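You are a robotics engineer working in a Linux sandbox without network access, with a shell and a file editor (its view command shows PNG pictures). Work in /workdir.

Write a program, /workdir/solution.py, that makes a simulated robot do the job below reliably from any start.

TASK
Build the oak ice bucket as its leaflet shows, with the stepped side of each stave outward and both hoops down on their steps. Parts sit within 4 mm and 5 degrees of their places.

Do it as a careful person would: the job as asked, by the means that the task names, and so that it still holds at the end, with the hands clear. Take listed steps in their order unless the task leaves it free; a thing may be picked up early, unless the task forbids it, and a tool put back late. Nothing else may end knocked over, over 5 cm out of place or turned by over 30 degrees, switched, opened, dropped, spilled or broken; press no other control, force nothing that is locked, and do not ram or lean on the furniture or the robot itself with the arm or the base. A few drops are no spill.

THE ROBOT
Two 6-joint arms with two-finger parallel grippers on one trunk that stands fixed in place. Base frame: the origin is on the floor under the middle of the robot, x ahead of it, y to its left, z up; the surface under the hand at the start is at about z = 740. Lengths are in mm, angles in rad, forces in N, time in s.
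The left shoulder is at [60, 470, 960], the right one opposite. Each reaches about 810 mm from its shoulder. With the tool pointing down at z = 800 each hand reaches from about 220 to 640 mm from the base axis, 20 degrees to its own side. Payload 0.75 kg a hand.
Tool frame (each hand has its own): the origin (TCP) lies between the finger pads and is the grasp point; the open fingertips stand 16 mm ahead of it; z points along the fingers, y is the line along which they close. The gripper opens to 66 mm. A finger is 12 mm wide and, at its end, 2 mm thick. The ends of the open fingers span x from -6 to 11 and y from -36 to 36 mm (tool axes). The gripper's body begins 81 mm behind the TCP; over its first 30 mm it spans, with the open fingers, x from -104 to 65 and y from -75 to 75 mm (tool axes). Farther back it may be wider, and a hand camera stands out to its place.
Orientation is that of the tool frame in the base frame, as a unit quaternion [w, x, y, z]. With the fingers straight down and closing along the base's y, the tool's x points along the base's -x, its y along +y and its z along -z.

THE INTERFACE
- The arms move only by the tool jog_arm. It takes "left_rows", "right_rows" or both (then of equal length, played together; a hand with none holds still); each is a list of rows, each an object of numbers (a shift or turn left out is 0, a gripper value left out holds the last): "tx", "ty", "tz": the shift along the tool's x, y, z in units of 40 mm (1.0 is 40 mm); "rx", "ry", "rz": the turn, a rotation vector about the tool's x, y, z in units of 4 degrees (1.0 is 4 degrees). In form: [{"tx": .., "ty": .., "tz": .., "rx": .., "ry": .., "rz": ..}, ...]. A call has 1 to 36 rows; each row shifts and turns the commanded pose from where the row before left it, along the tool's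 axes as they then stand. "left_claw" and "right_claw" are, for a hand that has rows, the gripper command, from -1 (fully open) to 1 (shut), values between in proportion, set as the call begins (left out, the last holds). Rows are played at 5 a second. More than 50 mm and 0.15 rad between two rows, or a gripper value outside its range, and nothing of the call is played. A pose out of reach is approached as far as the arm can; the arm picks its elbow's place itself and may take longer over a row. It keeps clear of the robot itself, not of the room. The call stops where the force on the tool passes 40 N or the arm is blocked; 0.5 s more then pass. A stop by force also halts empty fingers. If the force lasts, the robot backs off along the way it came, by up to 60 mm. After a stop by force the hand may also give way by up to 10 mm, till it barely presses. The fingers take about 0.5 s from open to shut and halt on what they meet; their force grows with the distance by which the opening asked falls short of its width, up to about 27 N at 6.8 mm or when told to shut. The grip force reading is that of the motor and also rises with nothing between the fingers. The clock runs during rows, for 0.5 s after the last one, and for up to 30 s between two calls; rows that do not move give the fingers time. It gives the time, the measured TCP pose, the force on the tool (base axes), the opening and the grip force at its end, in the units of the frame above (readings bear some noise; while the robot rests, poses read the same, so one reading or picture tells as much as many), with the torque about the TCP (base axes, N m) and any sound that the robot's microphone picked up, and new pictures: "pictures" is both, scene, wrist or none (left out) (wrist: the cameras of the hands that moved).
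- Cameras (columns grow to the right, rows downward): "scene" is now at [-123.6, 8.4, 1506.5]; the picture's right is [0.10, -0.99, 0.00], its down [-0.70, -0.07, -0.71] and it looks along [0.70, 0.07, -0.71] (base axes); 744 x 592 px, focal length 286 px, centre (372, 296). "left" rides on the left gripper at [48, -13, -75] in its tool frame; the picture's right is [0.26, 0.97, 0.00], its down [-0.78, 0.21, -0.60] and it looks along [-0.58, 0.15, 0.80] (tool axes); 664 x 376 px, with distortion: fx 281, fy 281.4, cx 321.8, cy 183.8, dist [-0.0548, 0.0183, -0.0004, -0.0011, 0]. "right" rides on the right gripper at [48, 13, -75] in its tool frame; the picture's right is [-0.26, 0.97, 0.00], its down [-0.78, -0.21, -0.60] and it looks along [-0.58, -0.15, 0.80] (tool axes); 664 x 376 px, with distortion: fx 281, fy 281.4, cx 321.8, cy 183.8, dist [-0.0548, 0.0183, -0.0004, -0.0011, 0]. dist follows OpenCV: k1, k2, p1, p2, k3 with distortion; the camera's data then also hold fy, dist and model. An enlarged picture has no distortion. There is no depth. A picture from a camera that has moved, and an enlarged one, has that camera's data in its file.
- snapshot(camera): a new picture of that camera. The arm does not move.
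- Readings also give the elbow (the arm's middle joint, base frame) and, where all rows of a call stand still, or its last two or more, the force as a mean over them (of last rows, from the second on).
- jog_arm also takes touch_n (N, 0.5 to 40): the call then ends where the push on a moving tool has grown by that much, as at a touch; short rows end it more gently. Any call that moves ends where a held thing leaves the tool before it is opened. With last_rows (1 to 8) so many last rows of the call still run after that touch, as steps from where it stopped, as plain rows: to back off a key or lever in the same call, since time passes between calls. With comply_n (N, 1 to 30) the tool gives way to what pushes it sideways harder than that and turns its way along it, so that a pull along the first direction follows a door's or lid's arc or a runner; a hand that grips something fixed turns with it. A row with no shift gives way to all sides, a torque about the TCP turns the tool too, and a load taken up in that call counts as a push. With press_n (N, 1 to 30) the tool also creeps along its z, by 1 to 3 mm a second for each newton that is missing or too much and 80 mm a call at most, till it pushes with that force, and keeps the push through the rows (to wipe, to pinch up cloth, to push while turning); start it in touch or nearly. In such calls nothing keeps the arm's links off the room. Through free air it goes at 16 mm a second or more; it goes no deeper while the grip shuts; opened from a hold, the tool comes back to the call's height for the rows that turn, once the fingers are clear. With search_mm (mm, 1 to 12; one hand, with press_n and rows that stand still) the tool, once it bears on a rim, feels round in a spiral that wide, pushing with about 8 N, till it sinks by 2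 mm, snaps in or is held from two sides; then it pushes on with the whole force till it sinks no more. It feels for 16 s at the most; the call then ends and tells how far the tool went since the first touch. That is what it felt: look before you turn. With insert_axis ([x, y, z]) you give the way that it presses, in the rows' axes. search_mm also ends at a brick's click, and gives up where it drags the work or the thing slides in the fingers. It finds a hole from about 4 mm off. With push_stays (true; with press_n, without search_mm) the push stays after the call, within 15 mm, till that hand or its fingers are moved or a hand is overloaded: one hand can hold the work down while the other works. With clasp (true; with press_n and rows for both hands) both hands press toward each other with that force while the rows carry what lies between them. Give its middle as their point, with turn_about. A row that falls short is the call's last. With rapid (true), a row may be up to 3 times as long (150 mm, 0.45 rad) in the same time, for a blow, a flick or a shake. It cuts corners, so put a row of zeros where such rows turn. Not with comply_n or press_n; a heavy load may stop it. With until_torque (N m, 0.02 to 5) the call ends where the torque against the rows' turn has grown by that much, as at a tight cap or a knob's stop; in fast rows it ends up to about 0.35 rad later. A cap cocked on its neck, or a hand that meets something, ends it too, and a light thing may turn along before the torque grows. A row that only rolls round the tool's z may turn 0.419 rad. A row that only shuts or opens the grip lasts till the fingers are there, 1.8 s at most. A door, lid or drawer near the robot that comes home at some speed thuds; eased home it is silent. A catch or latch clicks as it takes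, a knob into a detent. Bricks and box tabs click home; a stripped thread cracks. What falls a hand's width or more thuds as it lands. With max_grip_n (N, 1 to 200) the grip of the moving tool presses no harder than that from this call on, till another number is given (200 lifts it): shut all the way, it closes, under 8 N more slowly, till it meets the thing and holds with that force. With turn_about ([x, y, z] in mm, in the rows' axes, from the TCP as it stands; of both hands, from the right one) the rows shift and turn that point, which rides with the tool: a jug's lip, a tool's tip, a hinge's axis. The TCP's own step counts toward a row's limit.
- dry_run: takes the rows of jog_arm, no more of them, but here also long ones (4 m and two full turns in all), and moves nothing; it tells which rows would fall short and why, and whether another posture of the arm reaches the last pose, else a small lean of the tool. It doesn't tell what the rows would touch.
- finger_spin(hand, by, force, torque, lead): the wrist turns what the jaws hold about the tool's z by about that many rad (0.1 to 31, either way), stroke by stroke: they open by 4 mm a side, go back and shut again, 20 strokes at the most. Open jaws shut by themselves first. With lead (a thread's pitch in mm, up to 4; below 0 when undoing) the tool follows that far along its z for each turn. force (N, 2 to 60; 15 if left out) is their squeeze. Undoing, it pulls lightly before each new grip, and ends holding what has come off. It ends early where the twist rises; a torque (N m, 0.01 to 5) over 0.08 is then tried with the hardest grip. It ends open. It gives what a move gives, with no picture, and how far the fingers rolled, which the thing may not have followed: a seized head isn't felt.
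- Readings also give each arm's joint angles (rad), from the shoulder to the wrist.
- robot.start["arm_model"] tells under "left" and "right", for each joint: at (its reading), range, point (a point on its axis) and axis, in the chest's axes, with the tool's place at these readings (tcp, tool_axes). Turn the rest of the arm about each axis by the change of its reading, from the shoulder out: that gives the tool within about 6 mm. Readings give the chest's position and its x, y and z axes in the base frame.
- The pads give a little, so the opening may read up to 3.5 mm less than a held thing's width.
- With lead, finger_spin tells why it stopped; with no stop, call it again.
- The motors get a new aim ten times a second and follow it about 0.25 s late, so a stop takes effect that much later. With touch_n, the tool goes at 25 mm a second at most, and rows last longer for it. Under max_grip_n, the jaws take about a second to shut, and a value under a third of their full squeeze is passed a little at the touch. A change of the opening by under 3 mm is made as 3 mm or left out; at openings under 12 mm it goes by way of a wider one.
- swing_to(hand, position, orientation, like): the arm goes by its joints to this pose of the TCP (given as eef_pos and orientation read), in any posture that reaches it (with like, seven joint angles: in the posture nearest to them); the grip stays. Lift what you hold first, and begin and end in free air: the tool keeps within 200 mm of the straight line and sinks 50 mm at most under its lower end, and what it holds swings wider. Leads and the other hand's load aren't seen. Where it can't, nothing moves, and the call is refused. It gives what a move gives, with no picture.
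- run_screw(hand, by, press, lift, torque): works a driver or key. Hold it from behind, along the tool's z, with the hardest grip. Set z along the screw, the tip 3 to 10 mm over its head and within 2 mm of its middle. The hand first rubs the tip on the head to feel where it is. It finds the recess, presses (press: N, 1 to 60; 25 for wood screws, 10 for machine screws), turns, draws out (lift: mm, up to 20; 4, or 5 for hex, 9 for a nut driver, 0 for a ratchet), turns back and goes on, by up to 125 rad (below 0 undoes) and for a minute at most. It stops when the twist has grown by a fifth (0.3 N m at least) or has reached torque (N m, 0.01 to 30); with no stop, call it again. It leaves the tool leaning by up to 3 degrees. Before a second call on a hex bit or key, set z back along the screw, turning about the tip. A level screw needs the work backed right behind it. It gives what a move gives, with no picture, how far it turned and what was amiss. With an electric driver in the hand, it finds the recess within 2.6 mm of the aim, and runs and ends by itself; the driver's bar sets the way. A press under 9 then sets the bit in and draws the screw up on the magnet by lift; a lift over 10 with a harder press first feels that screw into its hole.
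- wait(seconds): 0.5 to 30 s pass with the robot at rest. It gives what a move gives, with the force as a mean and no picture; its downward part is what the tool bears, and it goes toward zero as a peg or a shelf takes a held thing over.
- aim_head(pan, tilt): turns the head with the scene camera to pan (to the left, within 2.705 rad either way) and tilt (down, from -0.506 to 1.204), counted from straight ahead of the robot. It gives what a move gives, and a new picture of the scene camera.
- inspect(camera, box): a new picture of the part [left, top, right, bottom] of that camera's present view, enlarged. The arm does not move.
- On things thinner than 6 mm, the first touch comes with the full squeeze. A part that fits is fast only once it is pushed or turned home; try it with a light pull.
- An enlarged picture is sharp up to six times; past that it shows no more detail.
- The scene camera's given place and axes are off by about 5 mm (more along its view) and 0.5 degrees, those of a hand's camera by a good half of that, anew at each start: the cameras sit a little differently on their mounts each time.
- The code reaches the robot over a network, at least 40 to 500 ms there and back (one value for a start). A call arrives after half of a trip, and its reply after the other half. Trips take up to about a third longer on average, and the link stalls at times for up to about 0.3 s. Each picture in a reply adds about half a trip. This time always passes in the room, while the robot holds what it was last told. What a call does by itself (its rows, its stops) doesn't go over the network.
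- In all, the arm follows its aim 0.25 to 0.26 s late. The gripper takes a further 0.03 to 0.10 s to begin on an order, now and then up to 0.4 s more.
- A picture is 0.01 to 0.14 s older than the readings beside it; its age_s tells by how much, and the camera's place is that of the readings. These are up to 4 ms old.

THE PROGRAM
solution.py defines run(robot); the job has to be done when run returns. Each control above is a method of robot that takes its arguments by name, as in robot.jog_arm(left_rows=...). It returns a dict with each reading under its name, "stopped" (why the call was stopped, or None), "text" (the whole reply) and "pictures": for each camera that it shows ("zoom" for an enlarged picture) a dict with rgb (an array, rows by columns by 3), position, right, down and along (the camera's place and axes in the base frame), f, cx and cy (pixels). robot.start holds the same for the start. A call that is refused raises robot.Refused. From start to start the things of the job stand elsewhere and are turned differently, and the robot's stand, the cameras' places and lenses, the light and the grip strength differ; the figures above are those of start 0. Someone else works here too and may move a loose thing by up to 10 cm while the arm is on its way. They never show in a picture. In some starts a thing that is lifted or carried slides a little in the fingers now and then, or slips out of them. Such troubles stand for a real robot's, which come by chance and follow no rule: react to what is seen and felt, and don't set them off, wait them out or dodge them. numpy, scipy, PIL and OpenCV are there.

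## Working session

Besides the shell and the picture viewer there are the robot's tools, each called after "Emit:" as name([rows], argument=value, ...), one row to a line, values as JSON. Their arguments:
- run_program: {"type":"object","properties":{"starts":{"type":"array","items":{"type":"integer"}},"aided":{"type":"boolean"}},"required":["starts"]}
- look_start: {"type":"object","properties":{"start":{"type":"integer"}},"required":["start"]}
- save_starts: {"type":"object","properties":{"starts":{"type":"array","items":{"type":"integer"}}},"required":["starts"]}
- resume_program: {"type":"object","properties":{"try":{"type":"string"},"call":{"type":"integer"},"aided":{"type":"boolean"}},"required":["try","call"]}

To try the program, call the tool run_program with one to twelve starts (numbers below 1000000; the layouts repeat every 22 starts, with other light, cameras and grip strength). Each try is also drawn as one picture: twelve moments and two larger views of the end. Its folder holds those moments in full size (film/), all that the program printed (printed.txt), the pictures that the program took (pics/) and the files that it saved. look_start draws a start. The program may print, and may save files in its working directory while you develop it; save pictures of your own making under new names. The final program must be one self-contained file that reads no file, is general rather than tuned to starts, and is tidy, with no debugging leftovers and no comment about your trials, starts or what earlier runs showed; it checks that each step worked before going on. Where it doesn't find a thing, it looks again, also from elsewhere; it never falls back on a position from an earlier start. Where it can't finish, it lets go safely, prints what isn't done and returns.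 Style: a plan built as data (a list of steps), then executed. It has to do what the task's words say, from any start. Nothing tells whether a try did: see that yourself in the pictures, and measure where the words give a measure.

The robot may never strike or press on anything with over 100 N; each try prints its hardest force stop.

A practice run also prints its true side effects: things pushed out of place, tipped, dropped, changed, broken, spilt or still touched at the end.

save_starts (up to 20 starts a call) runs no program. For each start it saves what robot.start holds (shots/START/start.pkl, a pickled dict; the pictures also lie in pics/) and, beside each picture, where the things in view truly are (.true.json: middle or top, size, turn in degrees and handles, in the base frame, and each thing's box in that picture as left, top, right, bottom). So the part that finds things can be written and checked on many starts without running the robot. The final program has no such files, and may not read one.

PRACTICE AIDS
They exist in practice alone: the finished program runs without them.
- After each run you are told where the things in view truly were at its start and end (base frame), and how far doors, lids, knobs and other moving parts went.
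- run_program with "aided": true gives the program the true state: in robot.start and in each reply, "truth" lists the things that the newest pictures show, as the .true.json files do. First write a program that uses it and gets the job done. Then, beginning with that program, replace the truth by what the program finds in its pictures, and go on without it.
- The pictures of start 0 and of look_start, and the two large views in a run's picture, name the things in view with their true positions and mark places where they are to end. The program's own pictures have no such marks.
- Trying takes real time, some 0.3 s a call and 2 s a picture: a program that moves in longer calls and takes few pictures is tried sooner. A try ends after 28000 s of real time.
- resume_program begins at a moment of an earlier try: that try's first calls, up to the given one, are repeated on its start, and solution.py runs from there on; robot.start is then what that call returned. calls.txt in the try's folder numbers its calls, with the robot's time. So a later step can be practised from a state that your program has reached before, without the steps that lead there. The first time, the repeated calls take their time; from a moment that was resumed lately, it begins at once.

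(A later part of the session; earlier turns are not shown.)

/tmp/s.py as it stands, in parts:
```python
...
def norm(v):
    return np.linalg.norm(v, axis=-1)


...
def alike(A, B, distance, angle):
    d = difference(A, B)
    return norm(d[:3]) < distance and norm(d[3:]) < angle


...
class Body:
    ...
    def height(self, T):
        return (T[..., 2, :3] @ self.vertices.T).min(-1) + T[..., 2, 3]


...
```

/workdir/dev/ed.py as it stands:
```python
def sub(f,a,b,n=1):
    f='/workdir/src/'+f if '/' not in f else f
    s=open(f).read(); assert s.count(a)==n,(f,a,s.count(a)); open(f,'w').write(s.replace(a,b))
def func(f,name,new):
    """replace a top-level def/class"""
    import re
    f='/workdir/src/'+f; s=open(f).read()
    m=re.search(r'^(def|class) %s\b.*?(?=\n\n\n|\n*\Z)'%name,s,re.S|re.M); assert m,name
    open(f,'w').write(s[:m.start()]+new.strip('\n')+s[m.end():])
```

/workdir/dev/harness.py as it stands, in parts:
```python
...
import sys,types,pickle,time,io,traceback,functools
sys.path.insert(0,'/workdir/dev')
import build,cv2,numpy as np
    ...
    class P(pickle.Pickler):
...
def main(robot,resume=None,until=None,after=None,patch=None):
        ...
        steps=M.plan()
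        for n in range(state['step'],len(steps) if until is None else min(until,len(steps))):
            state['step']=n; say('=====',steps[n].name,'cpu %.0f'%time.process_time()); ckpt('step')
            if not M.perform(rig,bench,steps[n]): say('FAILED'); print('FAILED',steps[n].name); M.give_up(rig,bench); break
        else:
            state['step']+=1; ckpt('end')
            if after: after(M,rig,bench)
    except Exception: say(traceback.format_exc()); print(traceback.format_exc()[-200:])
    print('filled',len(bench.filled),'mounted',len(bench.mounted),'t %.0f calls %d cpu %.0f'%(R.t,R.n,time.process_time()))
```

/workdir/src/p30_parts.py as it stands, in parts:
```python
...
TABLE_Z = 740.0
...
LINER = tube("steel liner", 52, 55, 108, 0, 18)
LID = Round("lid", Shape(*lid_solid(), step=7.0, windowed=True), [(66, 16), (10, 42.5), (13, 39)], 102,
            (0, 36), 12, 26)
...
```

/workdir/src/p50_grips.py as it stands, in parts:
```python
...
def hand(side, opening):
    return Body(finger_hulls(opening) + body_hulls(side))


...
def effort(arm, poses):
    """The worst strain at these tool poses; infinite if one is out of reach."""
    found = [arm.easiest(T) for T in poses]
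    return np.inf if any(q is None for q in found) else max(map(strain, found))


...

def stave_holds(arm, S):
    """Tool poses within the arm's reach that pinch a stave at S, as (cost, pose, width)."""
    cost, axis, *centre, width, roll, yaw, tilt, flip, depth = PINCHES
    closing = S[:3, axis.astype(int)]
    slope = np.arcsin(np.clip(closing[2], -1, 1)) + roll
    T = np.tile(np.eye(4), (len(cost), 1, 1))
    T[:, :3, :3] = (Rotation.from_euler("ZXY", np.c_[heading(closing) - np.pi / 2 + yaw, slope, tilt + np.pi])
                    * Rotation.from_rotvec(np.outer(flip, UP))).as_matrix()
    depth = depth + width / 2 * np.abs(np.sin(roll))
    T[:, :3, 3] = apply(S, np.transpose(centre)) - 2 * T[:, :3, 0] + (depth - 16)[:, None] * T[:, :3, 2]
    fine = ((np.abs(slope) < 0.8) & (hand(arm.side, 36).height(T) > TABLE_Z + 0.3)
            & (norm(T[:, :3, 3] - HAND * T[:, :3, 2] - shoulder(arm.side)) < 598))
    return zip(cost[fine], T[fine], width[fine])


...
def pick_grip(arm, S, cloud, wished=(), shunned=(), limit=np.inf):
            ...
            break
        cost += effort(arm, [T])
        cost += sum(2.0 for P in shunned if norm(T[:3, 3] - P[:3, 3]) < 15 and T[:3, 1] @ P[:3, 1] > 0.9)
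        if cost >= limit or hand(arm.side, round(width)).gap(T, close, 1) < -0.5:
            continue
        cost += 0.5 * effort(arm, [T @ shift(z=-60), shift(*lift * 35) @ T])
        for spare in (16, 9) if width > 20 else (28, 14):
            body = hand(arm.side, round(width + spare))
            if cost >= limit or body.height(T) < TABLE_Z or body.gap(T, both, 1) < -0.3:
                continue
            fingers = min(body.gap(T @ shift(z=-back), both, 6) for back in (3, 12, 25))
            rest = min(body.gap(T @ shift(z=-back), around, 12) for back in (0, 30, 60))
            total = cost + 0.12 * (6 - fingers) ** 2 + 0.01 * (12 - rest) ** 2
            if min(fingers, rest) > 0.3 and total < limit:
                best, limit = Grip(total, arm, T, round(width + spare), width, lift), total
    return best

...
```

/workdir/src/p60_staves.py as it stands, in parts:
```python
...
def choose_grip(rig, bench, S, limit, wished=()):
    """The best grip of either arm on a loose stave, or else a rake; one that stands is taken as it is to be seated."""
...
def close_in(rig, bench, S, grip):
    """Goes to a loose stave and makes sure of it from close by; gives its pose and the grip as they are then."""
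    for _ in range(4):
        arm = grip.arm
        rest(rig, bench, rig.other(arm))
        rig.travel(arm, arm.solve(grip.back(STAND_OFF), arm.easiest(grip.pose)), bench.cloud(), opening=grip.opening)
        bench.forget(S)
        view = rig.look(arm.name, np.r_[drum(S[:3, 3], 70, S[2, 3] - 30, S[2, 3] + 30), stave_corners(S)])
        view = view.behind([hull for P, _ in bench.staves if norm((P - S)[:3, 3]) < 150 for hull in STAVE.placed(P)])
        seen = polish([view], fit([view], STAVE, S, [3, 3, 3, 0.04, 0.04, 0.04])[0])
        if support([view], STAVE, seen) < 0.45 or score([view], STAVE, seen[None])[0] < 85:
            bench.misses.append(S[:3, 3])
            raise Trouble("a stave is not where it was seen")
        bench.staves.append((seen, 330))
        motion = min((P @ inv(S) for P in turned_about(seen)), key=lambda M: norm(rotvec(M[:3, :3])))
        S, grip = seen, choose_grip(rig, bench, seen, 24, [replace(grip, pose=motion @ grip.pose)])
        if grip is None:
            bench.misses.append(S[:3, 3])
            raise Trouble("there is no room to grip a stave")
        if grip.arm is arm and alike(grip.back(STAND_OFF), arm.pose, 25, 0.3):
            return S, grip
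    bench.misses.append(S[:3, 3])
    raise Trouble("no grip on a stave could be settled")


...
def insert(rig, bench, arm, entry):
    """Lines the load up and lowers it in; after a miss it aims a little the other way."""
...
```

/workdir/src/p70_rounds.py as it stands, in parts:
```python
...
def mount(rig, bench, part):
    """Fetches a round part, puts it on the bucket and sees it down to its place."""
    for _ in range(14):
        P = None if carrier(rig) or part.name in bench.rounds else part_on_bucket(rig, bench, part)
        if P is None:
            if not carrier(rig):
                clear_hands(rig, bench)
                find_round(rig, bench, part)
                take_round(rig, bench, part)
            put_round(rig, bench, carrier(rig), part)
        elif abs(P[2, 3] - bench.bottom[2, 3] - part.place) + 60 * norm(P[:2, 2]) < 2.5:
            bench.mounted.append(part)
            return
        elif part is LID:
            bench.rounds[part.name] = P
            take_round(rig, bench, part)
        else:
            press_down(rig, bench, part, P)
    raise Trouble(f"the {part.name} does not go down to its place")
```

```bash
cd /workdir/dev; cat > /tmp/e1.py <<'EOF'
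import sys; sys.path.insert(0,'/workdir/dev')
from ed import *
sub('p30_parts.py','(10, 42.5), (13, 39)], 102,','(10, 42.5), (13, 39)], 100.5,')
sub('p70_rounds.py','elif abs(P[2, 3] - bench.bottom[2, 3] - part.place) + 60 * norm(P[:2, 2]) < 2.5:',
    'elif P[2, 3] - bench.bottom[2, 3] - part.place + 60 * norm(P[:2, 2]) < 2.5:')
sub('p50_grips.py','''def stave_holds(arm, S):''','''def floor_under(S):
    """The table's height by a stave; it is as far off as the stave seems to sink in."""
    return np.clip(STAVE_BODY.height(S), TABLE_Z - 2.5, TABLE_Z)


def stave_holds(arm, S):''')
sub('p50_grips.py','(hand(arm.side, 36).height(T) > TABLE_Z + 0.3)','(hand(arm.side, 36).height(T) > floor_under(S) + 0.3)')
sub('p50_grips.py','if cost >= limit or body.height(T) < TABLE_Z or body.gap(T, both, 1) < -0.3:','if cost >= limit or body.height(T) < floor_under(S) or body.gap(T, both, 1) < -0.3:')
sub('p60_staves.py','''        S, grip = seen, choose_grip(rig, bench, seen, 24, [replace(grip, pose=motion @ grip.pose)])
        if grip is None:''','''        grip = replace(grip, pose=motion @ grip.pose)
        if alike(S, seen, 4, 0.06) and effort(arm, [grip.pose]) < np.inf:
            return seen, grip
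        S, grip = seen, choose_grip(rig, bench, seen, 24, [grip])
        if grip is None:''')
sub('/workdir/dev/harness.py',"print('filled',len(bench.filled),'mounted',len(bench.mounted),'t %.0f calls %d cpu %.0f'%(R.t,R.n,time.process_time()))",
 "import resource; print('filled',len(bench.filled),'mounted',len(bench.mounted),'t %.0f calls %d cpu %.0f rss %d'%(R.t,R.n,time.process_time(),resource.getrusage(resource.RUSAGE_SELF).ru_maxrss/1024))")
EOF
python /tmp/e1.py; cd /workdir; grep -n "STAVE_BODY\b" src/p3*.py src/p45*.py | head -3; cat > solution.py <<'EOF'
import sys; sys.path.insert(0,'/workdir/dev')
import harness
def run(robot): harness.main(robot)
EOF
cat dev/build.py; sed -n 1,40p dev/harness.py | cut -c1-220; free -m
```

```text
src/p35_staves.py:4:STAVE_BODY = Body(STAVE.hulls)
src/p35_staves.py:163:        poses = poses[[-6 < STAVE_BODY.height(T) - TABLE_Z < 50 and STAVE_BODY.gap(T, solids, 1) > -2.5
src/p35_staves.py:170:        if score(views, STAVE, T[None])[0] > least and STAVE_BODY.gap(T, solids, 1) > -2.5:
import glob,re,sys
def source():
    parts=[re.sub(r'^from p\d\d_\w+ import \*\n','',open(f).read(),flags=re.M).strip('\n') for f in sorted(glob.glob('/workdir/src/p*.py'))]
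    return '\n\n\n'.join(parts)+'\n'
if __name__=='__main__':
    open(sys.argv[1] if len(sys.argv)>1 else '/workdir/solution.py','w').write(source())
"""Dev wrapper: runs the built program with tracing, fit logs and checkpoints."""
import os; os.environ['OPENBLAS_NUM_THREADS']='1'
import sys,types,pickle,time,io,traceback,functools
sys.path.insert(0,'/workdir/dev')
import build,cv2,numpy as np
cv2.setNumThreads(1); np.set_printoptions(precision=1,suppress=True,linewidth=200)
def load(path=None):
    M=types.ModuleType('M'); sys.modules['M']=M; src=build.source()
    if path: open(path,'w').write(src)
    exec(compile(src,path or 'main.py','exec'),M.__dict__); return M
def desc(T): return '%s yaw %.0f tilt %.0f ny %.2f'%(T[:3,3].round(1),np.degrees(np.arctan2(T[1,0],T[0,0])),np.degrees(np.arccos(np.clip(T[2,2],-1,1))),T[2,1])
def dd(x): return np.r_[x[:3],np.degrees(x[3:])].round(1)
def consts(M):
    c={n:getattr(M,n) for n in ('STAVE','BOTTOM','RACK','BLACK_HOOP','BRASS_HOOP','LINER','LID')}
    c.update({n+'.shape':c[n].shape for n in ('BLACK_HOOP','BRASS_HOOP','LINER','LID')}); return c
def dump(M,obj,f):
    ids={id(v):k for k,v in consts(M).items()}
    class P(pickle.Pickler):
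        def persistent_id(s,o):
            if id(o) in ids: return ids[id(o)]
            if isinstance(o,(Counting,M.SlotOrder)): return 'none'
            if isinstance(o,np.ndarray) and o.dtype==np.uint8 and o.ndim==3: return 'img %d %d'%o.shape[:2]
    P(f).dump(obj)
def undump(M,f):
    c=consts(M)
    class U(pickle.Unpickler):
        def persistent_load(s,k): return None if k=='none' else np.zeros((*map(int,k.split()[1:]),3),np.uint8) if k.startswith('img') else c[k]
    return U(f).load()
class Counting:
    def __init__(s,robot,n=0): s.r,s.n,s.t=robot,n,robot.start.get('t',0); s.Refused=robot.Refused; s.start=robot.start; s.say=None; s.truth=robot.start.get('truth')
    def __getattr__(s,name):
        def f(**k):
            try: r=getattr(s.r,name)(**k)
            except s.Refused as e: s.n+=s.refused_counts; s.say('REFUSED',name,str(e)[:200]); raise
            s.n+=1; s.t=r.get('t',s.t); s.truth=r.get('truth',s.truth); s.last=r
            if r.get('stopped'): s.say('STOP',name,str(r['stopped'])[:160])
            elif name=='jog_arm' and 'short' in r.get('text',''): s.say('TEXT',[l for l in r['text'].split('\n') if 'short' in l][0][:200])
            return r
        return f
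    refused_counts=0
               total        used        free      shared  buff/cache   available
Mem:            3984         309        3740          13         119        3675
Swap:              0           0           0
```

Emit:
run_program(starts=[4,10,11,12,13,14,15,16,19])

```text
start 4: the program ran to its end; ended at 2746 s after 1454 calls; force stops 0; side effects: none; picture: runs/021_start4/film.png
truly, at the start (base frame, mm): bucket bottom middle [483.0, -72.0, 753.0], turned -77.0 degrees; oak stave middle [383.0, 248.0, 812.0], turned -90.0 degrees; oak stave middle [385.0, 196.0, 812.0], turned -90.0 degrees; oak stave middle [461.0, 253.0, 771.0], turned -90.0 degrees; oak stave middle [458.0, 32.0, 752.0], turned -69.0 degrees; oak stave middle [537.0, 331.0, 747.0], turned -71.0 degrees; oak stave middle [581.0, 10.0, 747.0], turned -133.0 degrees; oak stave middle [458.0, 144.0, 812.0], turned -90.0 degrees; oak stave middle [571.0, 202.0, 765.0], turned -84.0 degrees; oak stave middle [533.0, 248.0, 812.0], turned -90.0 degrees; oak stave middle [343.0, 356.0, 746.0], turned -156.0 degrees; oak stave middle [364.0, 176.0, 797.0], turned 92.0 degrees; oak stave middle [562.0, 53.0, 757.0], turned -51.0 degrees; black hoop middle [523.0, -276.0, 757.0], turned -86.0 degrees; brass hoop middle [363.0, -448.0, 757.0], turned 13.0 degrees; steel liner middle [541.0, -440.0, 802.0], turned -86.0 degrees
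truly, at the end (base frame, mm): bucket bottom middle [381.0, -84.0, 753.0], turned -80.0 degrees; oak stave middle [431.0, -43.0, 814.0], turned 131.0 degrees; oak stave middle [441.0, -106.0, 814.0], turned 70.0 degrees; oak stave middle [392.0, -148.0, 814.0], turned 9.0 degrees; oak stave middle [444.0, -73.0, 814.0], turned 100.0 degrees; oak stave middle [359.0, -145.0, 814.0], turned -20.0 degrees; oak stave middle [331.0, -125.0, 814.0], turned -49.0 degrees; oak stave middle [404.0, -23.0, 814.0], turned 160.0 degrees; oak stave middle [321.0, -62.0, 814.0], turned -111.0 degrees; oak stave middle [370.0, -21.0, 814.0], turned -171.0 degrees; oak stave middle [423.0, -133.0, 814.0], turned 40.0 degrees; oak stave middle [340.0, -34.0, 814.0], turned -140.0 degrees; oak stave middle [317.0, -95.0, 814.0], turned -80.0 degrees; black hoop middle [381.0, -85.0, 793.0], turned 67.0 degrees; brass hoop middle [381.0, -84.0, 853.0], turned 163.0 degrees; bucket lid middle [381.0, -84.0, 888.0], turned -30.0 degrees
filled 12 mounted 4 t 2746 calls 1454 cpu 318 rss 252

start 10: the program ran to its end; ended at 1936 s after 1116 calls; force stops 0; side effects: none; picture: runs/021_start10/film.png
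truly, at the start (base frame, mm): bucket bottom middle [551.0, 31.0, 753.0], turned -80.0 degrees; oak stave middle [465.0, 427.0, 752.0], turned -31.0 degrees; oak stave middle [479.0, 295.0, 812.0], turned -88.0 degrees; oak stave middle [580.0, 208.0, 780.0], turned -84.0 degrees; oak stave middle [484.0, 191.0, 812.0], turned -87.0 degrees; oak stave middle [557.0, 246.0, 768.0], turned 101.0 degrees; oak stave middle [552.0, 487.0, 747.0], turned 25.0 degrees; oak stave middle [556.0, 291.0, 771.0], turned 91.0 degrees; oak stave middle [650.0, 201.0, 768.0], turned 86.0 degrees; oak stave middle [691.0, 114.0, 746.0], turned 37.0 degrees; oak stave middle [433.0, 208.0, 748.0], turned 178.0 degrees; oak stave middle [647.0, 426.0, 747.0], turned -110.0 degrees; oak stave middle [519.0, 181.0, 766.0], turned -162.0 degrees; black hoop middle [629.0, -183.0, 757.0], turned -91.0 degrees; brass hoop middle [471.0, -339.0, 757.0], turned -91.0 degrees; steel liner middle [633.0, -349.0, 802.0], turned -91.0 degrees
truly, at the end (base frame, mm): bucket bottom middle [434.0, 34.0, 753.0], turned -76.0 degrees; oak stave middle [388.0, -10.0, 814.0], turned -46.0 degrees; oak stave middle [481.0, 79.0, 814.0], turned 133.0 degrees; oak stave middle [496.0, 16.0, 814.0], turned 74.0 degrees; oak stave middle [497.0, 50.0, 814.0], turned 103.0 degrees; oak stave middle [416.0, -28.0, 814.0], turned -17.0 degrees; oak stave middle [419.0, 98.0, 814.0], turned -167.0 degrees; oak stave middle [449.0, -28.0, 814.0], turned 14.0 degrees; oak stave middle [479.0, -12.0, 814.0], turned 44.0 degrees; oak stave middle [372.0, 53.0, 814.0], turned -107.0 degrees; oak stave middle [371.0, 19.0, 814.0], turned -76.0 degrees; oak stave middle [390.0, 81.0, 814.0], turned -136.0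 degrees; oak stave middle [452.0, 96.0, 814.0], turned 163.0 degrees; black hoop middle [434.0, 35.0, 793.0], turned -84.0 degrees; brass hoop middle [434.0, 35.0, 853.0], turned 53.0 degrees; bucket lid middle [433.0, 36.0, 888.0], turned 66.0 degrees
filled 12 mounted 4 t 1936 calls 1116 cpu 263 rss 250

start 11: the program ran to its end; ended at 1719 s after 1008 calls; force stops 0; side effects: none; picture: runs/021_start11/film.png
truly, at the start (base frame, mm): bucket bottom middle [414.0, 78.0, 753.0], turned 90.0 degrees; oak stave middle [283.0, 288.0, 747.0], turned 21.0 degrees; oak stave middle [473.0, 265.0, 771.0], turned -110.0 degrees; oak stave middle [329.0, 364.0, 746.0], turned -176.0 degrees; oak stave middle [383.0, 221.0, 768.0], turned -146.0 degrees; oak stave middle [472.0, 434.0, 802.0], turned 8.0 degrees; oak stave middle [460.0, 346.0, 812.0], turned -89.0 degrees; oak stave middle [368.0, 459.0, 754.0], turned 82.0 degrees; oak stave middle [627.0, 178.0, 746.0], turned 57.0 degrees; oak stave middle [534.0, 400.0, 812.0], turned -89.0 degrees; oak stave middle [535.0, 348.0, 812.0], turned -89.0 degrees; oak stave middle [369.0, 525.0, 747.0], turned 11.0 degrees; oak stave middle [499.0, 246.0, 754.0], turned -2.0 degrees; black hoop middle [502.0, -120.0, 757.0], turned -90.0 degrees; brass hoop middle [347.0, -279.0, 757.0], turned -90.0 degrees; steel liner middle [509.0, -285.0, 802.0], turned -90.0 degrees
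truly, at the end (base frame, mm): bucket bottom middle [414.0, 78.0, 753.0], turned 90.0 degrees; oak stave middle [382.0, 134.0, 814.0], turned -150.0 degrees; oak stave middle [414.0, 143.0, 814.0], turned -180.0 degrees; oak stave middle [381.0, 22.0, 814.0], turned -30.0 degrees; oak stave middle [447.0, 22.0, 814.0], turned 31.0 degrees; oak stave middle [358.0, -328.0, 755.0], turned -148.0 degrees; oak stave middle [478.0, 78.0, 814.0], turned 90.0 degrees; oak stave middle [349.0, 78.0, 814.0], turned -91.0 degrees; oak stave middle [470.0, 46.0, 814.0], turned 60.0 degrees; oak stave middle [470.0, 110.0, 814.0], turned 120.0 degrees; oak stave middle [446.0, 134.0, 814.0], turned 150.0 degrees; oak stave middle [358.0, 46.0, 814.0], turned -60.0 degrees; oak stave middle [358.0, 110.0, 814.0], turned -121.0 degrees; black hoop middle [414.0, 77.0, 793.0], turned -20.0 degrees; brass hoop middle [414.0, 78.0, 853.0], turned 71.0 degrees; steel liner middle [413.0, 76.0, 820.0], turned 26.0 degrees
filled 12 mounted 4 t 1719 calls 1008 cpu 242 rss 249

start 12: the program ran to its end; ended at 1528 s after 967 calls; force stops 0; side effects: none; picture: runs/021_start12/film.png
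truly, at the start (base frame, mm): bucket bottom middle [383.0, 40.0, 753.0], turned 118.0 degrees; oak stave middle [374.0, 220.0, 771.0], turned 70.0 degrees; oak stave middle [383.0, 296.0, 812.0], turned -90.0 degrees; oak stave middle [496.0, 379.0, 753.0], turned -175.0 degrees; oak stave middle [356.0, 454.0, 746.0], turned -151.0 degrees; oak stave middle [277.0, 351.0, 746.0], turned -95.0 degrees; oak stave middle [457.0, 296.0, 812.0], turned -90.0 degrees; oak stave middle [491.0, 290.0, 809.0], turned -163.0 degrees; oak stave middle [440.0, 261.0, 809.0], turned -78.0 degrees; oak stave middle [467.0, 359.0, 771.0], turned -87.0 degrees; oak stave middle [531.0, 225.0, 771.0], turned -95.0 degrees; oak stave middle [581.0, 149.0, 747.0], turned 120.0 degrees; oak stave middle [533.0, 188.0, 812.0], turned -89.0 degrees; black hoop middle [537.0, -190.0, 757.0], turned -90.0 degrees; brass hoop middle [355.0, -346.0, 757.0], turned -78.0 degrees; steel liner middle [509.0, -351.0, 802.0], turned 4.0 degrees
truly, at the end (base frame, mm): bucket bottom middle [383.0, 40.0, 753.0], turned 118.0 degrees; oak stave middle [438.0, 6.0, 814.0], turned 59.0 degrees; oak stave middle [417.0, 95.0, 814.0], turned 146.0 degrees; oak stave middle [381.0, -24.0, 814.0], turned -1.0 degrees; oak stave middle [413.0, -17.0, 814.0], turned 29.0 degrees; oak stave middle [349.0, -15.0, 814.0], turned -32.0 degrees; oak stave middle [352.0, 97.0, 814.0], turned -152.0 degrees; oak stave middle [326.0, 10.0, 814.0], turned -62.0 degrees; oak stave middle [385.0, 105.0, 814.0], turned 177.0 degrees; oak stave middle [328.0, 74.0, 814.0], turned -122.0 degrees; oak stave middle [318.0, 43.0, 814.0], turned -92.0 degrees; oak stave middle [447.0, 38.0, 814.0], turned 88.0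 degrees; oak stave middle [440.0, 70.0, 814.0], turned 117.0 degrees; black hoop middle [383.0, 40.0, 793.0], turned -36.0 degrees; brass hoop middle [383.0, 41.0, 853.0], turned 37.0 degrees; bucket lid middle [382.0, 42.0, 888.0], turned -33.0 degrees
filled 12 mounted 4 t 1528 calls 967 cpu 238 rss 251

start 13: the program ran to its end; ended at 2163 s after 1223 calls; force stops 0; side effects: none; picture: runs/021_start13/film.png
truly, at the start (base frame, mm): bucket bottom middle [416.0, 30.0, 753.0], turned 58.0 degrees; oak stave middle [369.0, 445.0, 756.0], turned -76.0 degrees; oak stave middle [375.0, 239.0, 771.0], turned -50.0 degrees; oak stave middle [546.0, 154.0, 753.0], turned 117.0 degrees; oak stave middle [269.0, 259.0, 746.0], turned -95.0 degrees; oak stave middle [473.0, 270.0, 769.0], turned 136.0 degrees; oak stave middle [376.0, 340.0, 768.0], turned -104.0 degrees; oak stave middle [498.0, 292.0, 754.0], turned 4.0 degrees; oak stave middle [468.0, 208.0, 768.0], turned 104.0 degrees; oak stave middle [558.0, 428.0, 747.0], turned -100.0 degrees; oak stave middle [535.0, 309.0, 812.0], turned -90.0 degrees; oak stave middle [403.0, 457.0, 746.0], turned -149.0 degrees; oak stave middle [623.0, 117.0, 746.0], turned 53.0 degrees; black hoop middle [553.0, -178.0, 757.0], turned -89.0 degrees; brass hoop middle [358.0, -324.0, 757.0], turned -79.0 degrees; steel liner middle [539.0, -335.0, 802.0], turned -166.0 degrees
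truly, at the end (base frame, mm): bucket bottom middle [416.0, 30.0, 753.0], turned 58.0 degrees; oak stave middle [359.0, 0.0, 814.0], turned -62.0 degrees; oak stave middle [386.0, 87.0, 814.0], turned -154.0 degrees; oak stave middle [471.0, -5.0, 814.0], turned 58.0 degrees; oak stave middle [351.0, 33.0, 814.0], turned -92.0 degrees; oak stave middle [414.0, -35.0, 814.0], turned -2.0 degrees; oak stave middle [382.0, -25.0, 814.0], turned -32.0 degrees; oak stave middle [362.0, 64.0, 814.0], turned -124.0 degrees; oak stave middle [473.0, 59.0, 814.0], turned 118.0 degrees; oak stave middle [419.0, 95.0, 814.0], turned 177.0 degrees; oak stave middle [481.0, 27.0, 814.0], turned 88.0 degrees; oak stave middle [451.0, 84.0, 814.0], turned 148.0 degrees; oak stave middle [446.0, -27.0, 814.0], turned 29.0 degrees; black hoop middle [416.0, 29.0, 793.0], turned -53.0 degrees; brass hoop middle [416.0, 30.0, 853.0], turned 37.0 degrees; bucket lid middle [415.0, 30.0, 888.0], turned -166.0 degrees
filled 12 mounted 4 t 2163 calls 1223 cpu 293 rss 248

start 14: the program ran to its end; ended at 2148 s after 1185 calls; force stops 1, the hardest at 40 N; side effects: none; picture: runs/021_start14/film.png
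truly, at the start (base frame, mm): bucket bottom middle [436.0, -28.0, 753.0], turned 49.0 degrees; oak stave middle [338.0, 371.0, 746.0], turned -180.0 degrees; oak stave middle [464.0, 273.0, 774.0], turned 11.0 degrees; oak stave middle [626.0, 105.0, 750.0], turned 151.0 degrees; oak stave middle [380.0, 217.0, 746.0], turned -179.0 degrees; oak stave middle [509.0, 407.0, 747.0], turned -65.0 degrees; oak stave middle [512.0, 98.0, 752.0], turned -90.0 degrees; oak stave middle [517.0, 313.0, 771.0], turned -90.0 degrees; oak stave middle [623.0, 272.0, 761.0], turned 124.0 degrees; oak stave middle [650.0, 413.0, 747.0], turned -58.0 degrees; oak stave middle [596.0, 369.0, 757.0], turned -85.0 degrees; oak stave middle [390.0, 409.0, 746.0], turned -158.0 degrees; oak stave middle [546.0, 216.0, 755.0], turned 0.0 degrees; black hoop middle [587.0, -240.0, 757.0], turned -90.0 degrees; brass hoop middle [433.0, -400.0, 757.0], turned -90.0 degrees; steel liner middle [579.0, -388.0, 802.0], turned -96.0 degrees
truly, at the end (base frame, mm): bucket bottom middle [436.0, -28.0, 753.0], turned 49.0 degrees; oak stave middle [485.0, -70.0, 814.0], turned 49.0 degrees; oak stave middle [497.0, -6.0, 814.0], turned 110.0 degrees; oak stave middle [415.0, 34.0, 814.0], turned -161.0 degrees; oak stave middle [449.0, 36.0, 814.0], turned 169.0 degrees; oak stave middle [394.0, -76.0, 814.0], turned -41.0 degrees; oak stave middle [499.0, -40.0, 814.0], turned 79.0 degrees; oak stave middle [478.0, 21.0, 814.0], turned 139.0 degrees; oak stave middle [424.0, -91.0, 814.0], turned -11.0 degrees; oak stave middle [373.0, -16.0, 814.0], turned -101.0 degrees; oak stave middle [375.0, -49.0, 814.0], turned -71.0 degrees; oak stave middle [458.0, -88.0, 814.0], turned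 19.0 degrees; oak stave middle [387.0, 14.0, 814.0], turned -131.0 degrees; black hoop middle [436.0, -27.0, 793.0], turned -93.0 degrees; brass hoop middle [437.0, -28.0, 853.0], turned -29.0 degrees; steel liner middle [437.0, -28.0, 820.0], turned 11.0 degrees
filled 12 mounted 4 t 2148 calls 1183 cpu 301 rss 246

start 15: the program ran to its end; ended at 1655 s after 1130 calls; force stops 0; side effects: none; picture: runs/021_start15/film.png
truly, at the start (base frame, mm): bucket bottom middle [381.0, 74.0, 753.0], turned 158.0 degrees; oak stave middle [464.0, 345.0, 768.0], turned 87.0 degrees; oak stave middle [382.0, 389.0, 768.0], turned 96.0 degrees; oak stave middle [287.0, 306.0, 747.0], turned 89.0 degrees; oak stave middle [624.0, 285.0, 751.0], turned -91.0 degrees; oak stave middle [582.0, 494.0, 746.0], turned 138.0 degrees; oak stave middle [501.0, 369.0, 754.0], turned 178.0 degrees; oak stave middle [338.0, 430.0, 749.0], turned -41.0 degrees; oak stave middle [428.0, 213.0, 753.0], turned 9.0 degrees; oak stave middle [485.0, 458.0, 754.0], turned -67.0 degrees; oak stave middle [534.0, 348.0, 812.0], turned -90.0 degrees; oak stave middle [432.0, 517.0, 746.0], turned -179.0 degrees; oak stave middle [556.0, 240.0, 771.0], turned -68.0 degrees; black hoop middle [530.0, -140.0, 757.0], turned -89.0 degrees; brass hoop middle [387.0, -309.0, 757.0], turned -90.0 degrees; steel liner middle [542.0, -304.0, 802.0], turned -89.0 degrees
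truly, at the end (base frame, mm): bucket bottom middle [381.0, 74.0, 753.0], turned 157.0 degrees; oak stave middle [330.0, 35.0, 814.0], turned -53.0 degrees; oak stave middle [357.0, 14.0, 814.0], turned -23.0 degrees; oak stave middle [322.0, 98.0, 814.0], turned -114.0 degrees; oak stave middle [445.0, 82.0, 814.0], turned 97.0 degrees; oak stave middle [373.0, 137.0, 814.0], turned -172.0 degrees; oak stave middle [317.0, 66.0, 814.0], turned -84.0 degrees; oak stave middle [342.0, 125.0, 814.0], turned -143.0 degrees; oak stave middle [420.0, 22.0, 814.0], turned 38.0 degrees; oak stave middle [406.0, 133.0, 814.0], turned 159.0 degrees; oak stave middle [441.0, 49.0, 814.0], turned 68.0 degrees; oak stave middle [432.0, 113.0, 814.0], turned 127.0 degrees; oak stave middle [390.0, 10.0, 814.0], turned 7.0 degrees; black hoop middle [381.0, 73.0, 793.0], turned -31.0 degrees; brass hoop middle [381.0, 73.0, 853.0], turned 55.0 degrees; bucket lid middle [382.0, 74.0, 888.0], turned -35.0 degrees
filled 12 mounted 4 t 1655 calls 1130 cpu 268 rss 248

start 16: the program ran to its end; ended at 1812 s after 1203 calls; force stops 0; side effects: none; picture: runs/021_start16/film.png
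truly, at the start (base frame, mm): bucket bottom middle [590.0, -92.0, 753.0], turned -124.0 degrees; oak stave middle [376.0, 258.0, 747.0], turned -15.0 degrees; oak stave middle [473.0, 283.0, 752.0], turned -4.0 degrees; oak stave middle [618.0, 203.0, 766.0], turned -120.0 degrees; oak stave middle [464.0, 318.0, 760.0], turned -91.0 degrees; oak stave middle [336.0, 120.0, 747.0], turned 136.0 degrees; oak stave middle [514.0, 83.0, 771.0], turned -87.0 degrees; oak stave middle [632.0, 36.0, 747.0], turned -78.0 degrees; oak stave middle [535.0, 139.0, 771.0], turned -85.0 degrees; oak stave middle [583.0, 260.0, 812.0], turned -91.0 degrees; oak stave middle [411.0, 234.0, 770.0], turned 89.0 degrees; oak stave middle [548.0, 216.0, 755.0], turned 6.0 degrees; oak stave middle [611.0, 358.0, 746.0], turned 164.0 degrees; black hoop middle [587.0, -290.0, 757.0], turned -90.0 degrees; brass hoop middle [366.0, -455.0, 757.0], turned -81.0 degrees; steel liner middle [555.0, -462.0, 802.0], turned 15.0 degrees
truly, at the end (base frame, mm): bucket bottom middle [371.0, -49.0, 753.0], turned -126.0 degrees; oak stave middle [364.0, -113.0, 814.0], turned -6.0 degrees; oak stave middle [319.0, -11.0, 814.0], turned -126.0 degrees; oak stave middle [397.0, -108.0, 814.0], turned 24.0 degrees; oak stave middle [378.0, 15.0, 814.0], turned 173.0 degrees; oak stave middle [435.0, -55.0, 814.0], turned 84.0 degrees; oak stave middle [430.0, -23.0, 814.0], turned 114.0 degrees; oak stave middle [312.0, -75.0, 814.0], turned -66.0 degrees; oak stave middle [423.0, -87.0, 814.0], turned 55.0 degrees; oak stave middle [409.0, 3.0, 814.0], turned 143.0 degrees; oak stave middle [345.0, 10.0, 814.0], turned -156.0 degrees; oak stave middle [307.0, -43.0, 814.0], turned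 -95.0 degrees; oak stave middle [333.0, -101.0, 814.0], turned -36.0 degrees; black hoop middle [371.0, -48.0, 793.0], turned -93.0 degrees; brass hoop middle [371.0, -49.0, 853.0], turned -49.0 degrees; bucket lid middle [370.0, -47.0, 888.0], turned -58.0 degrees
filled 12 mounted 4 t 1812 calls 1203 cpu 292 rss 248

start 19: the program ran to its end; ended at 2212 s after 1481 calls; force stops 15, the hardest at 55 N; side effects: none; picture: runs/021_start19/film.png
truly, at the start (base frame, mm): bucket bottom middle [417.0, 113.0, 753.0], turned -99.0 degrees; oak stave middle [373.0, 565.0, 747.0], turned 15.0 degrees; oak stave middle [397.0, 397.0, 812.0], turned -91.0 degrees; oak stave middle [397.0, 345.0, 812.0], turned -91.0 degrees; oak stave middle [363.0, 196.0, 747.0], turned 140.0 degrees; oak stave middle [289.0, 402.0, 746.0], turned -78.0 degrees; oak stave middle [472.0, 396.0, 812.0], turned -91.0 degrees; oak stave middle [472.0, 344.0, 812.0], turned -91.0 degrees; oak stave middle [450.0, 206.0, 762.0], turned -38.0 degrees; oak stave middle [437.0, 449.0, 754.0], turned -178.0 degrees; oak stave middle [544.0, 509.0, 750.0], turned 131.0 degrees; oak stave middle [638.0, 264.0, 774.0], turned -49.0 degrees; oak stave middle [435.0, 286.0, 752.0], turned 177.0 degrees; black hoop middle [501.0, -80.0, 757.0], turned -87.0 degrees; brass hoop middle [356.0, -248.0, 757.0], turned -87.0 degrees; steel liner middle [518.0, -244.0, 802.0], turned -87.0 degrees
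truly, at the end (base frame, mm): bucket bottom middle [417.0, 113.0, 753.0], turned -99.0 degrees; oak stave middle [407.0, 49.0, 814.0], turned -8.0 degrees; oak stave middle [478.0, 135.0, 814.0], turned 109.0 degrees; oak stave middle [459.0, 163.0, 814.0], turned 140.0 degrees; oak stave middle [440.0, 53.0, 814.0], turned 21.0 degrees; oak stave middle [357.0, 90.0, 814.0], turned -70.0 degrees; oak stave middle [428.0, 177.0, 814.0], turned 171.0 degrees; oak stave middle [481.0, 102.0, 814.0], turned 81.0 degrees; oak stave middle [467.0, 72.0, 814.0], turned 51.0 degrees; oak stave middle [377.0, 63.0, 814.0], turned -40.0 degrees; oak stave middle [354.0, 123.0, 814.0], turned -99.0 degrees; oak stave middle [395.0, 173.0, 814.0], turned -158.0 degrees; oak stave middle [368.0, 154.0, 814.0], turned -129.0 degrees; black hoop middle [417.0, 113.0, 793.0], turned -45.0 degrees; brass hoop middle [418.0, 113.0, 853.0], turned 65.0 degrees; bucket lid middle [418.0, 113.0, 887.0], turned -95.0 degrees
filled 12 mounted 4 t 2212 calls 1481 cpu 375 rss 250
```

```bash
cd /workdir; for s in 4 10 11 12 13 14 15 16 19; do echo "== $s"; grep -h "PRINT\|STOP\|REFUSED\|TEXT\|> rake\|> put_down\|> press_down" runs/021_start$s/trace.txt | cut -c1-130; done
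```

```text
== 4
  88   187 > put_down left (., ., . ..12)
 129   284 PRINT stave 1: the fingers did not get hold of a stave 
 353   695 PRINT stave 5: the fingers did not get hold of a stave 
 547  1071 PRINT stave 6: the stave could not be brought into a fit grip 
 645  1263 PRINT stave 6: the stave could not be brought into a fit grip 
 742  1450 PRINT stave 6: the stave could not be brought into a fit grip 
 747  1460 > put_down left
 763  1503 PRINT stave 6: a stave is not where it was seen 
== 10
 272   516 PRINT stave 4: a stave is not where it was seen 
 798  1463 PRINT stave 12: the fingers did not get hold of a stave 
 820  1507 PRINT stave 12: the left arm finds no free way 
== 11
== 12
 668  1099 PRINT stave 11: the left arm finds no free way 
 671  1109 TEXT left hand out of reach, approached as far as the arm can: row 13 (row 13: the arm can't take that pose from this p
== 13
 567  1031 PRINT stave 8: the place is out of the arm's reach 
 578  1050 PRINT stave 8: the place is out of the arm's reach 
 589  1070 PRINT stave 8: the place is out of the arm's reach 
 594  1080 > put_down right
 612  1129 PRINT stave 8: a stave is not where it was seen 
 854  1561 PRINT stave 11: the fingers did not get hold of a stave 
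== 14
 765  1454 PRINT stave 11: the cameras do not show what the left hand should hold 
 784  1494 REFUSED swing_to it found no way there; nothing moved
 787  1504 STOP jog_arm stopped in row 34 (right hand): the force on the tool passed its limit at 40 N (the readings are from afte
 787  1504 PRINT stave 11: the right arm was stopped on its way: stopped in row 34 (right hand): the force on the tool passed its 
 790  1509 REFUSED swing_to it found no way there; nothing moved
 795  1514 PRINT stave 11: the right arm finds no free way 
 800  1522 > put_down right
 827  1585 PRINT stave 11: the cameras do not show what the left hand should hold 
 905  1707 > rake [552.1 217.7 755.1] yaw 180 tilt 89 ny 1.00 Grip(11.9 left w8/10 z[  2   0 -10]) pull [ -0.4 134.    0. ]
== 15
== 16
 415   635 PRINT stave 4: the stave did not go into its place 
 838  1289 PRINT stave 11: the cameras do not show what the right hand should hold 
 845  1299 PRINT stave 11: the cameras do not show what the right hand should hold 
 852  1305 PRINT stave 11: the cameras do not show what the right hand should hold 
 857  1311 > put_down right
 949  1454 > rake [547.  219.4 753.5] yaw -174 tilt 90 ny 1.00 Grip(11.5 left w8/10 z[  2   0 -10]) pull [-10.9 103.4   0. ]
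== 19
 496   755 STOP jog_arm stopped in row 2 (left hand): the force on the tool passed its limit at 55 N (the readings are from after 
 498   759 PRINT stave 8: the fingers did not get hold of a stave 
 517   790 PRINT stave 8: the fingers did not get hold of a stave 
 532   816 STOP jog_arm stopped in row 4 (left hand): the force on the tool passed its limit at 42 N (the readings are from after 
 534   820 PRINT stave 8: the fingers did not get hold of a stave 
 553   852 PRINT stave 8: the fingers did not get hold of a stave 
 570   878 STOP jog_arm stopped in row 2 (left hand): the force on the tool passed its limit at 45 N (the readings are from after 
 572   882 PRINT stave 8: the fingers did not get hold of a stave 
 591   913 STOP jog_arm stopped in row 4 (left hand): the force on the tool passed its limit at 42 N (the readings are from after 
 593   916 PRINT stave 8: the fingers did not get hold of a stave 
 612   946 PRINT stave 8: the fingers did not get hold of a stave 
 632   983 PRINT stave 8: the fingers did not get hold of a stave 
 790  1217 STOP jog_arm stopped in row 3 (left hand): the force on the tool passed its limit at 53 N (the readings are from after 
 792  1221 PRINT stave 10: the fingers did not get hold of a stave 
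 807  1246 STOP jog_arm stopped in row 4 (left hand): the force on the tool passed its limit at 40 N (the readings are from after 
 809  1250 PRINT stave 10: the fingers did not get hold of a stave 
 825  1276 STOP jog_arm stopped in row 2 (left hand): the force on the tool passed its limit at 44 N (the readings are from after 
 827  1280 PRINT stave 10: the fingers did not get hold of a stave 
 843  1306 STOP jog_arm stopped in row 2 (left hand): the force on the tool passed its limit at 53 N (the readings are from after 
 845  1309 PRINT stave 10: the fingers did not get hold of a stave 
 858  1330 PRINT stave 10: a stave is not where it was seen 
1023  1576 STOP jog_arm stopped in row 4 (left hand): the force on the tool passed its limit at 41 N (the readings are from after 
1025  1579 PRINT stave 12: the fingers did not get hold of a stave 
1038  1597 PRINT stave 12: there is no room to grip a stave 
1053  1623 STOP jog_arm stopped in row 5 (left hand): the force on the tool passed its limit at 40 N (the readings are from after 
1055  1627 PRINT stave 12: the fingers did not get hold of a stave 
1071  1653 STOP jog_arm stopped in row 3 (left hand): the force on the tool passed its limit at 49 N (the readings are from after 
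1073  1656 PRINT stave 12: the fingers did not get hold of a stave 
1089  1682 STOP jog_arm stopped in row 4 (left hand): the force on the tool passed its limit at 41 N (the readings are from after 
1091  1686 PRINT stave 12: the fingers did not get hold of a stave 
1107  1709 STOP jog_arm stopped in row 3 (left hand): the force on the tool passed its limit at 54 N (the readings are from after 
1109  1712 PRINT stave 12: the fingers did not get hold of a stave 
1127  1744 STOP jog_arm stopped in row 4 (left hand): the force on the tool passed its limit at 42 N (the readings are from after 
1129  1748 PRINT stave 12: the fingers did not get hold of a stave 
1145  1775 STOP jog_arm stopped in row 5 (left hand): the force on the tool passed its limit at 44 N (the readings are from after 
1147  1778 PRINT stave 12: the fingers did not get hold of a stave 
1258  1933 PRINT black hoop: the black hoop has slid in the fingers 
1362  2067 PRINT steel liner: the fingers did not get to the steel liner 
```

View /workdir/runs/021_start11/film.png

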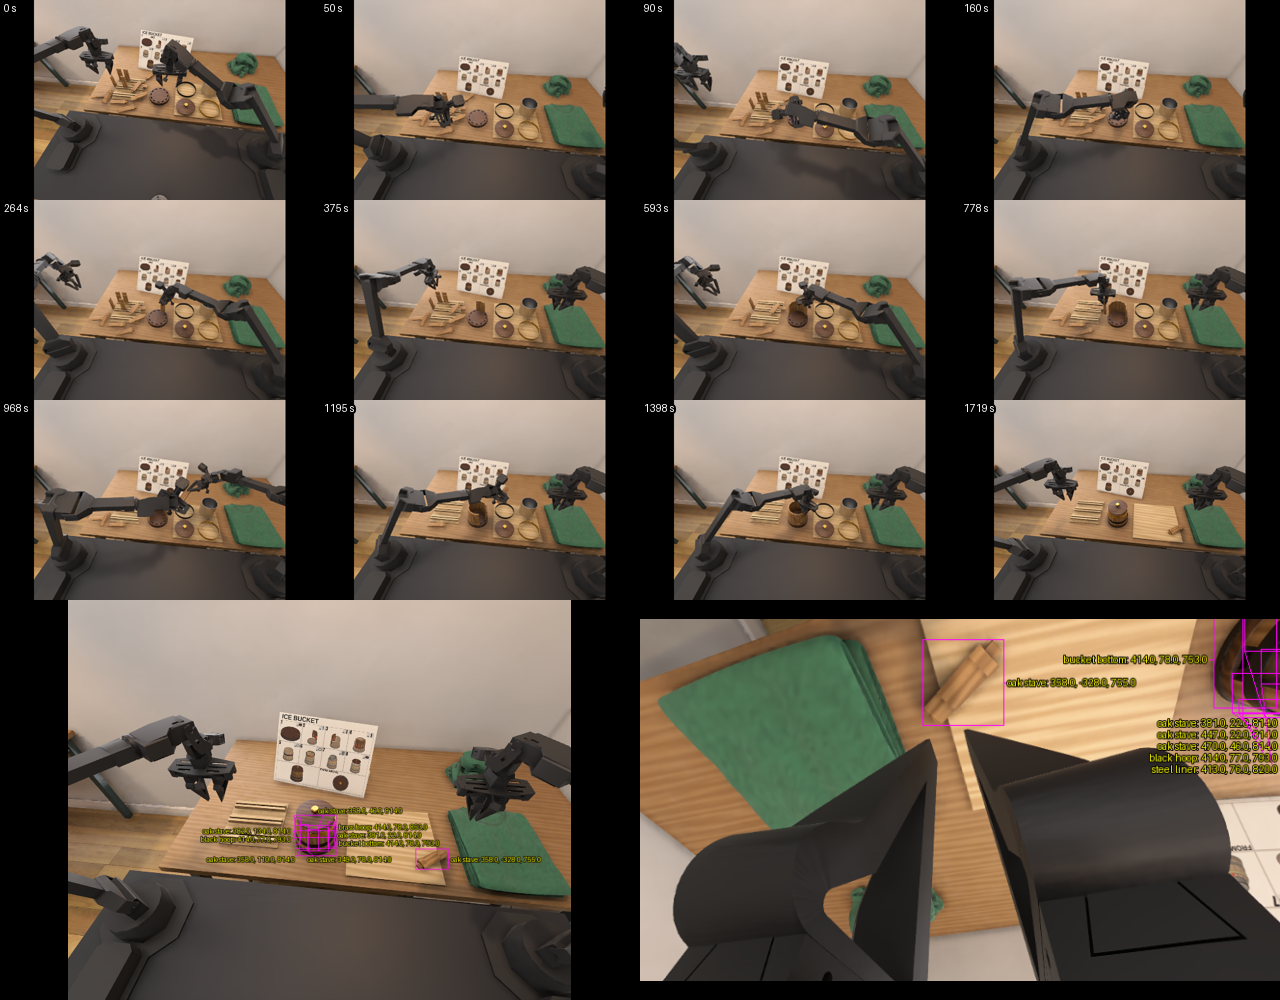

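```bash
cd /workdir; grep -n "=====\|stands \|slot?\|> seat_stave\|find_bucket" runs/021_start11/trace.txt | cut -c1-150 | head -80
```

```text
1:   0     0 ===== learning where the hands are cpu 2
4:  60   134 ===== finding the parts cpu 10
10:  76   160 ===== bringing the bottom within reach cpu 22
12:  77   160     find_bucket 0.64 [411.8  76.7 765.7] yaw -0 tilt 0 ny 0.00
15:  77   160 ===== stave 1 cpu 22
38: 112   235 > seat_stave right 11
48: 145   274     stands 0.80 [ 0.2 -0.2 -0.3  0.2  0.   0.1]  b0.67[ 0.5 -0.3 -0.3  0. ] b0.71[ 0. -0. -0. -0.]
50: 148   280     find_bucket 0.72 [411.7  76.6 765.7] yaw -0 tilt 0 ny 0.00
52: 148   280 ===== stave 2 cpu 40
67: 164   309 > seat_stave left 0
74: 185   340     stands 0.56 [-0.4  0.3  0.1 -0.  -0.   0. ]  b0.74[-0.2 -0.3 -0.2  0. ] b0.69[-0.1  0.   0.3  0.1]
76: 188   347     find_bucket 0.71 [411.7  76.7 765.7] yaw -0 tilt 0 ny 0.00
78: 188   347 ===== stave 3 cpu 52
93: 205   388 > seat_stave left 1
101: 230   423     stands 0.60 [-0.3  0.   0.1  0.   0.1 -0.2]  b0.72[-0.   0.3  0.1  0. ] b0.69[0.1 0.  0.  0. ]
103: 233   431     find_bucket 0.69 [411.7  76.7 765.7] yaw -0 tilt 0 ny 0.00
105: 233   431 ===== stave 4 cpu 65
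120: 249   459 > seat_stave left 2
128: 274   492     stands 0.62 [-0.2 -0.1 -0.1  0.  -0.   0.1]  b0.66[ 0.1 -0.1  0.1 -0. ] b0.66[-0.1 -0.1  0.3  0. ]
130: 277   499     find_bucket 0.68 [411.8  76.6 765.7] yaw -0 tilt 0 ny 0.00
132: 277   499 ===== stave 5 cpu 77
155: 308   561 > seat_stave right 10
166: 345   603     stands 0.56 [-1.  -0.3  1.2 -0.1  0.1 -0.1]  b0.58[ 0.1 -0.7  0.3  0.2] b0.66[-0.1  0.1  0.2  0.2]
168: 348   609     find_bucket 0.66 [411.8  76.6 765.7] yaw -0 tilt 0 ny 0.00
170: 348   609 ===== stave 6 cpu 93
185: 364   637 > seat_stave left 9
194: 393   674     stands 0.54 [-0.2  0.2  0.4 -0.2  0.3  0.3]  b0.61[-0.9 -0.5 -0.4 -0.2] b0.65[ 0.2  0.1 -0.1  0.2]
196: 396   683     find_bucket 0.66 [411.8  76.7 765.7] yaw -0 tilt 0 ny 0.00
198: 396   683 ===== stave 7 cpu 106
229: 442   772 > seat_stave left 3
236: 463   800     stands 0.54 [ 0.1 -0.3  0.5 -0.  -0.  -0.1]  b0.52[ 0.1  0.  -0.4  0.1] b0.65[0.  0.  0.2 0.1]
238: 466   808     find_bucket 0.64 [411.9  76.6 765.7] yaw -0 tilt 0 ny 0.00
240: 466   808 ===== stave 8 cpu 121
263: 498   873 > seat_stave right 4
271: 523   905     stands 0.59 [-0.2 -0.1  0.5  0.2 -0.1  0.4]  b0.68[ 0.4 -0.3 -0.3 -0.2] b0.66[0.3 0.3 0.1 0.2]
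273: 526   913     find_bucket 0.65 [411.9  76.6 765.7] yaw 0 tilt 0 ny 0.00
275: 526   913 ===== stave 9 cpu 134
306: 573  1011 > seat_stave left 5
313: 594  1041     stands 0.61 [-0.2 -0.2  0.8  0.1 -0.1 -0.2]  b0.53[-0.3 -0.  -0.5 -0.2] b0.63[-0.3  0.1  0.6  0. ]
315: 597  1050     find_bucket 0.64 [412.   76.5 765.7] yaw -0 tilt 0 ny 0.00
317: 597  1050 ===== stave 10 cpu 150
340: 629  1119 > seat_stave right 6
348: 654  1150     stands 0.61 [ 0.1  0.3  0.1 -0.   0.2 -0.1]  b0.60[-0.1 -0.9  0.3 -0.1] b0.64[ 0.2  0.2 -0.1 -0. ]
350: 657  1157     find_bucket 0.64 [412.   76.6 765.7] yaw -0 tilt 0 ny 0.00
352: 657  1157 ===== stave 11 cpu 164
375: 688  1220 > seat_stave right 7
385: 721  1262     stands 0.65 [ 0.4 -0.1 -0.8 -0.1  0.   0.2]  b0.51[ 0.2 -1.3  0.6 -0. ] b0.65[-0.   0.1  0.2 -0.1]
387: 724  1270     find_bucket 0.65 [412.   76.6 765.7] yaw -0 tilt 0 ny 0.00
389: 724  1270 ===== stave 12 cpu 180
420: 770  1361 > seat_stave left 8
430: 803  1405     stands 0.49 [ 0.3  0.2 -1.1 -0.1  0.  -0.4]  b0.57[-1.1 -0.  -0.5 -0.1] b0.63[ 0.4  0.3 -0.5 -0.1]
432: 806  1411     find_bucket 0.62 [412.   76.6 765.7] yaw -0 tilt 0 ny 0.00
434: 806  1411 ===== black hoop cpu 199
458: 851  1476 ===== brass hoop cpu 209
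482: 900  1552 ===== steel liner cpu 220
507: 954  1637 ===== lid cpu 232
531:1004  1708 ===== taking the hands clear cpu 242
```

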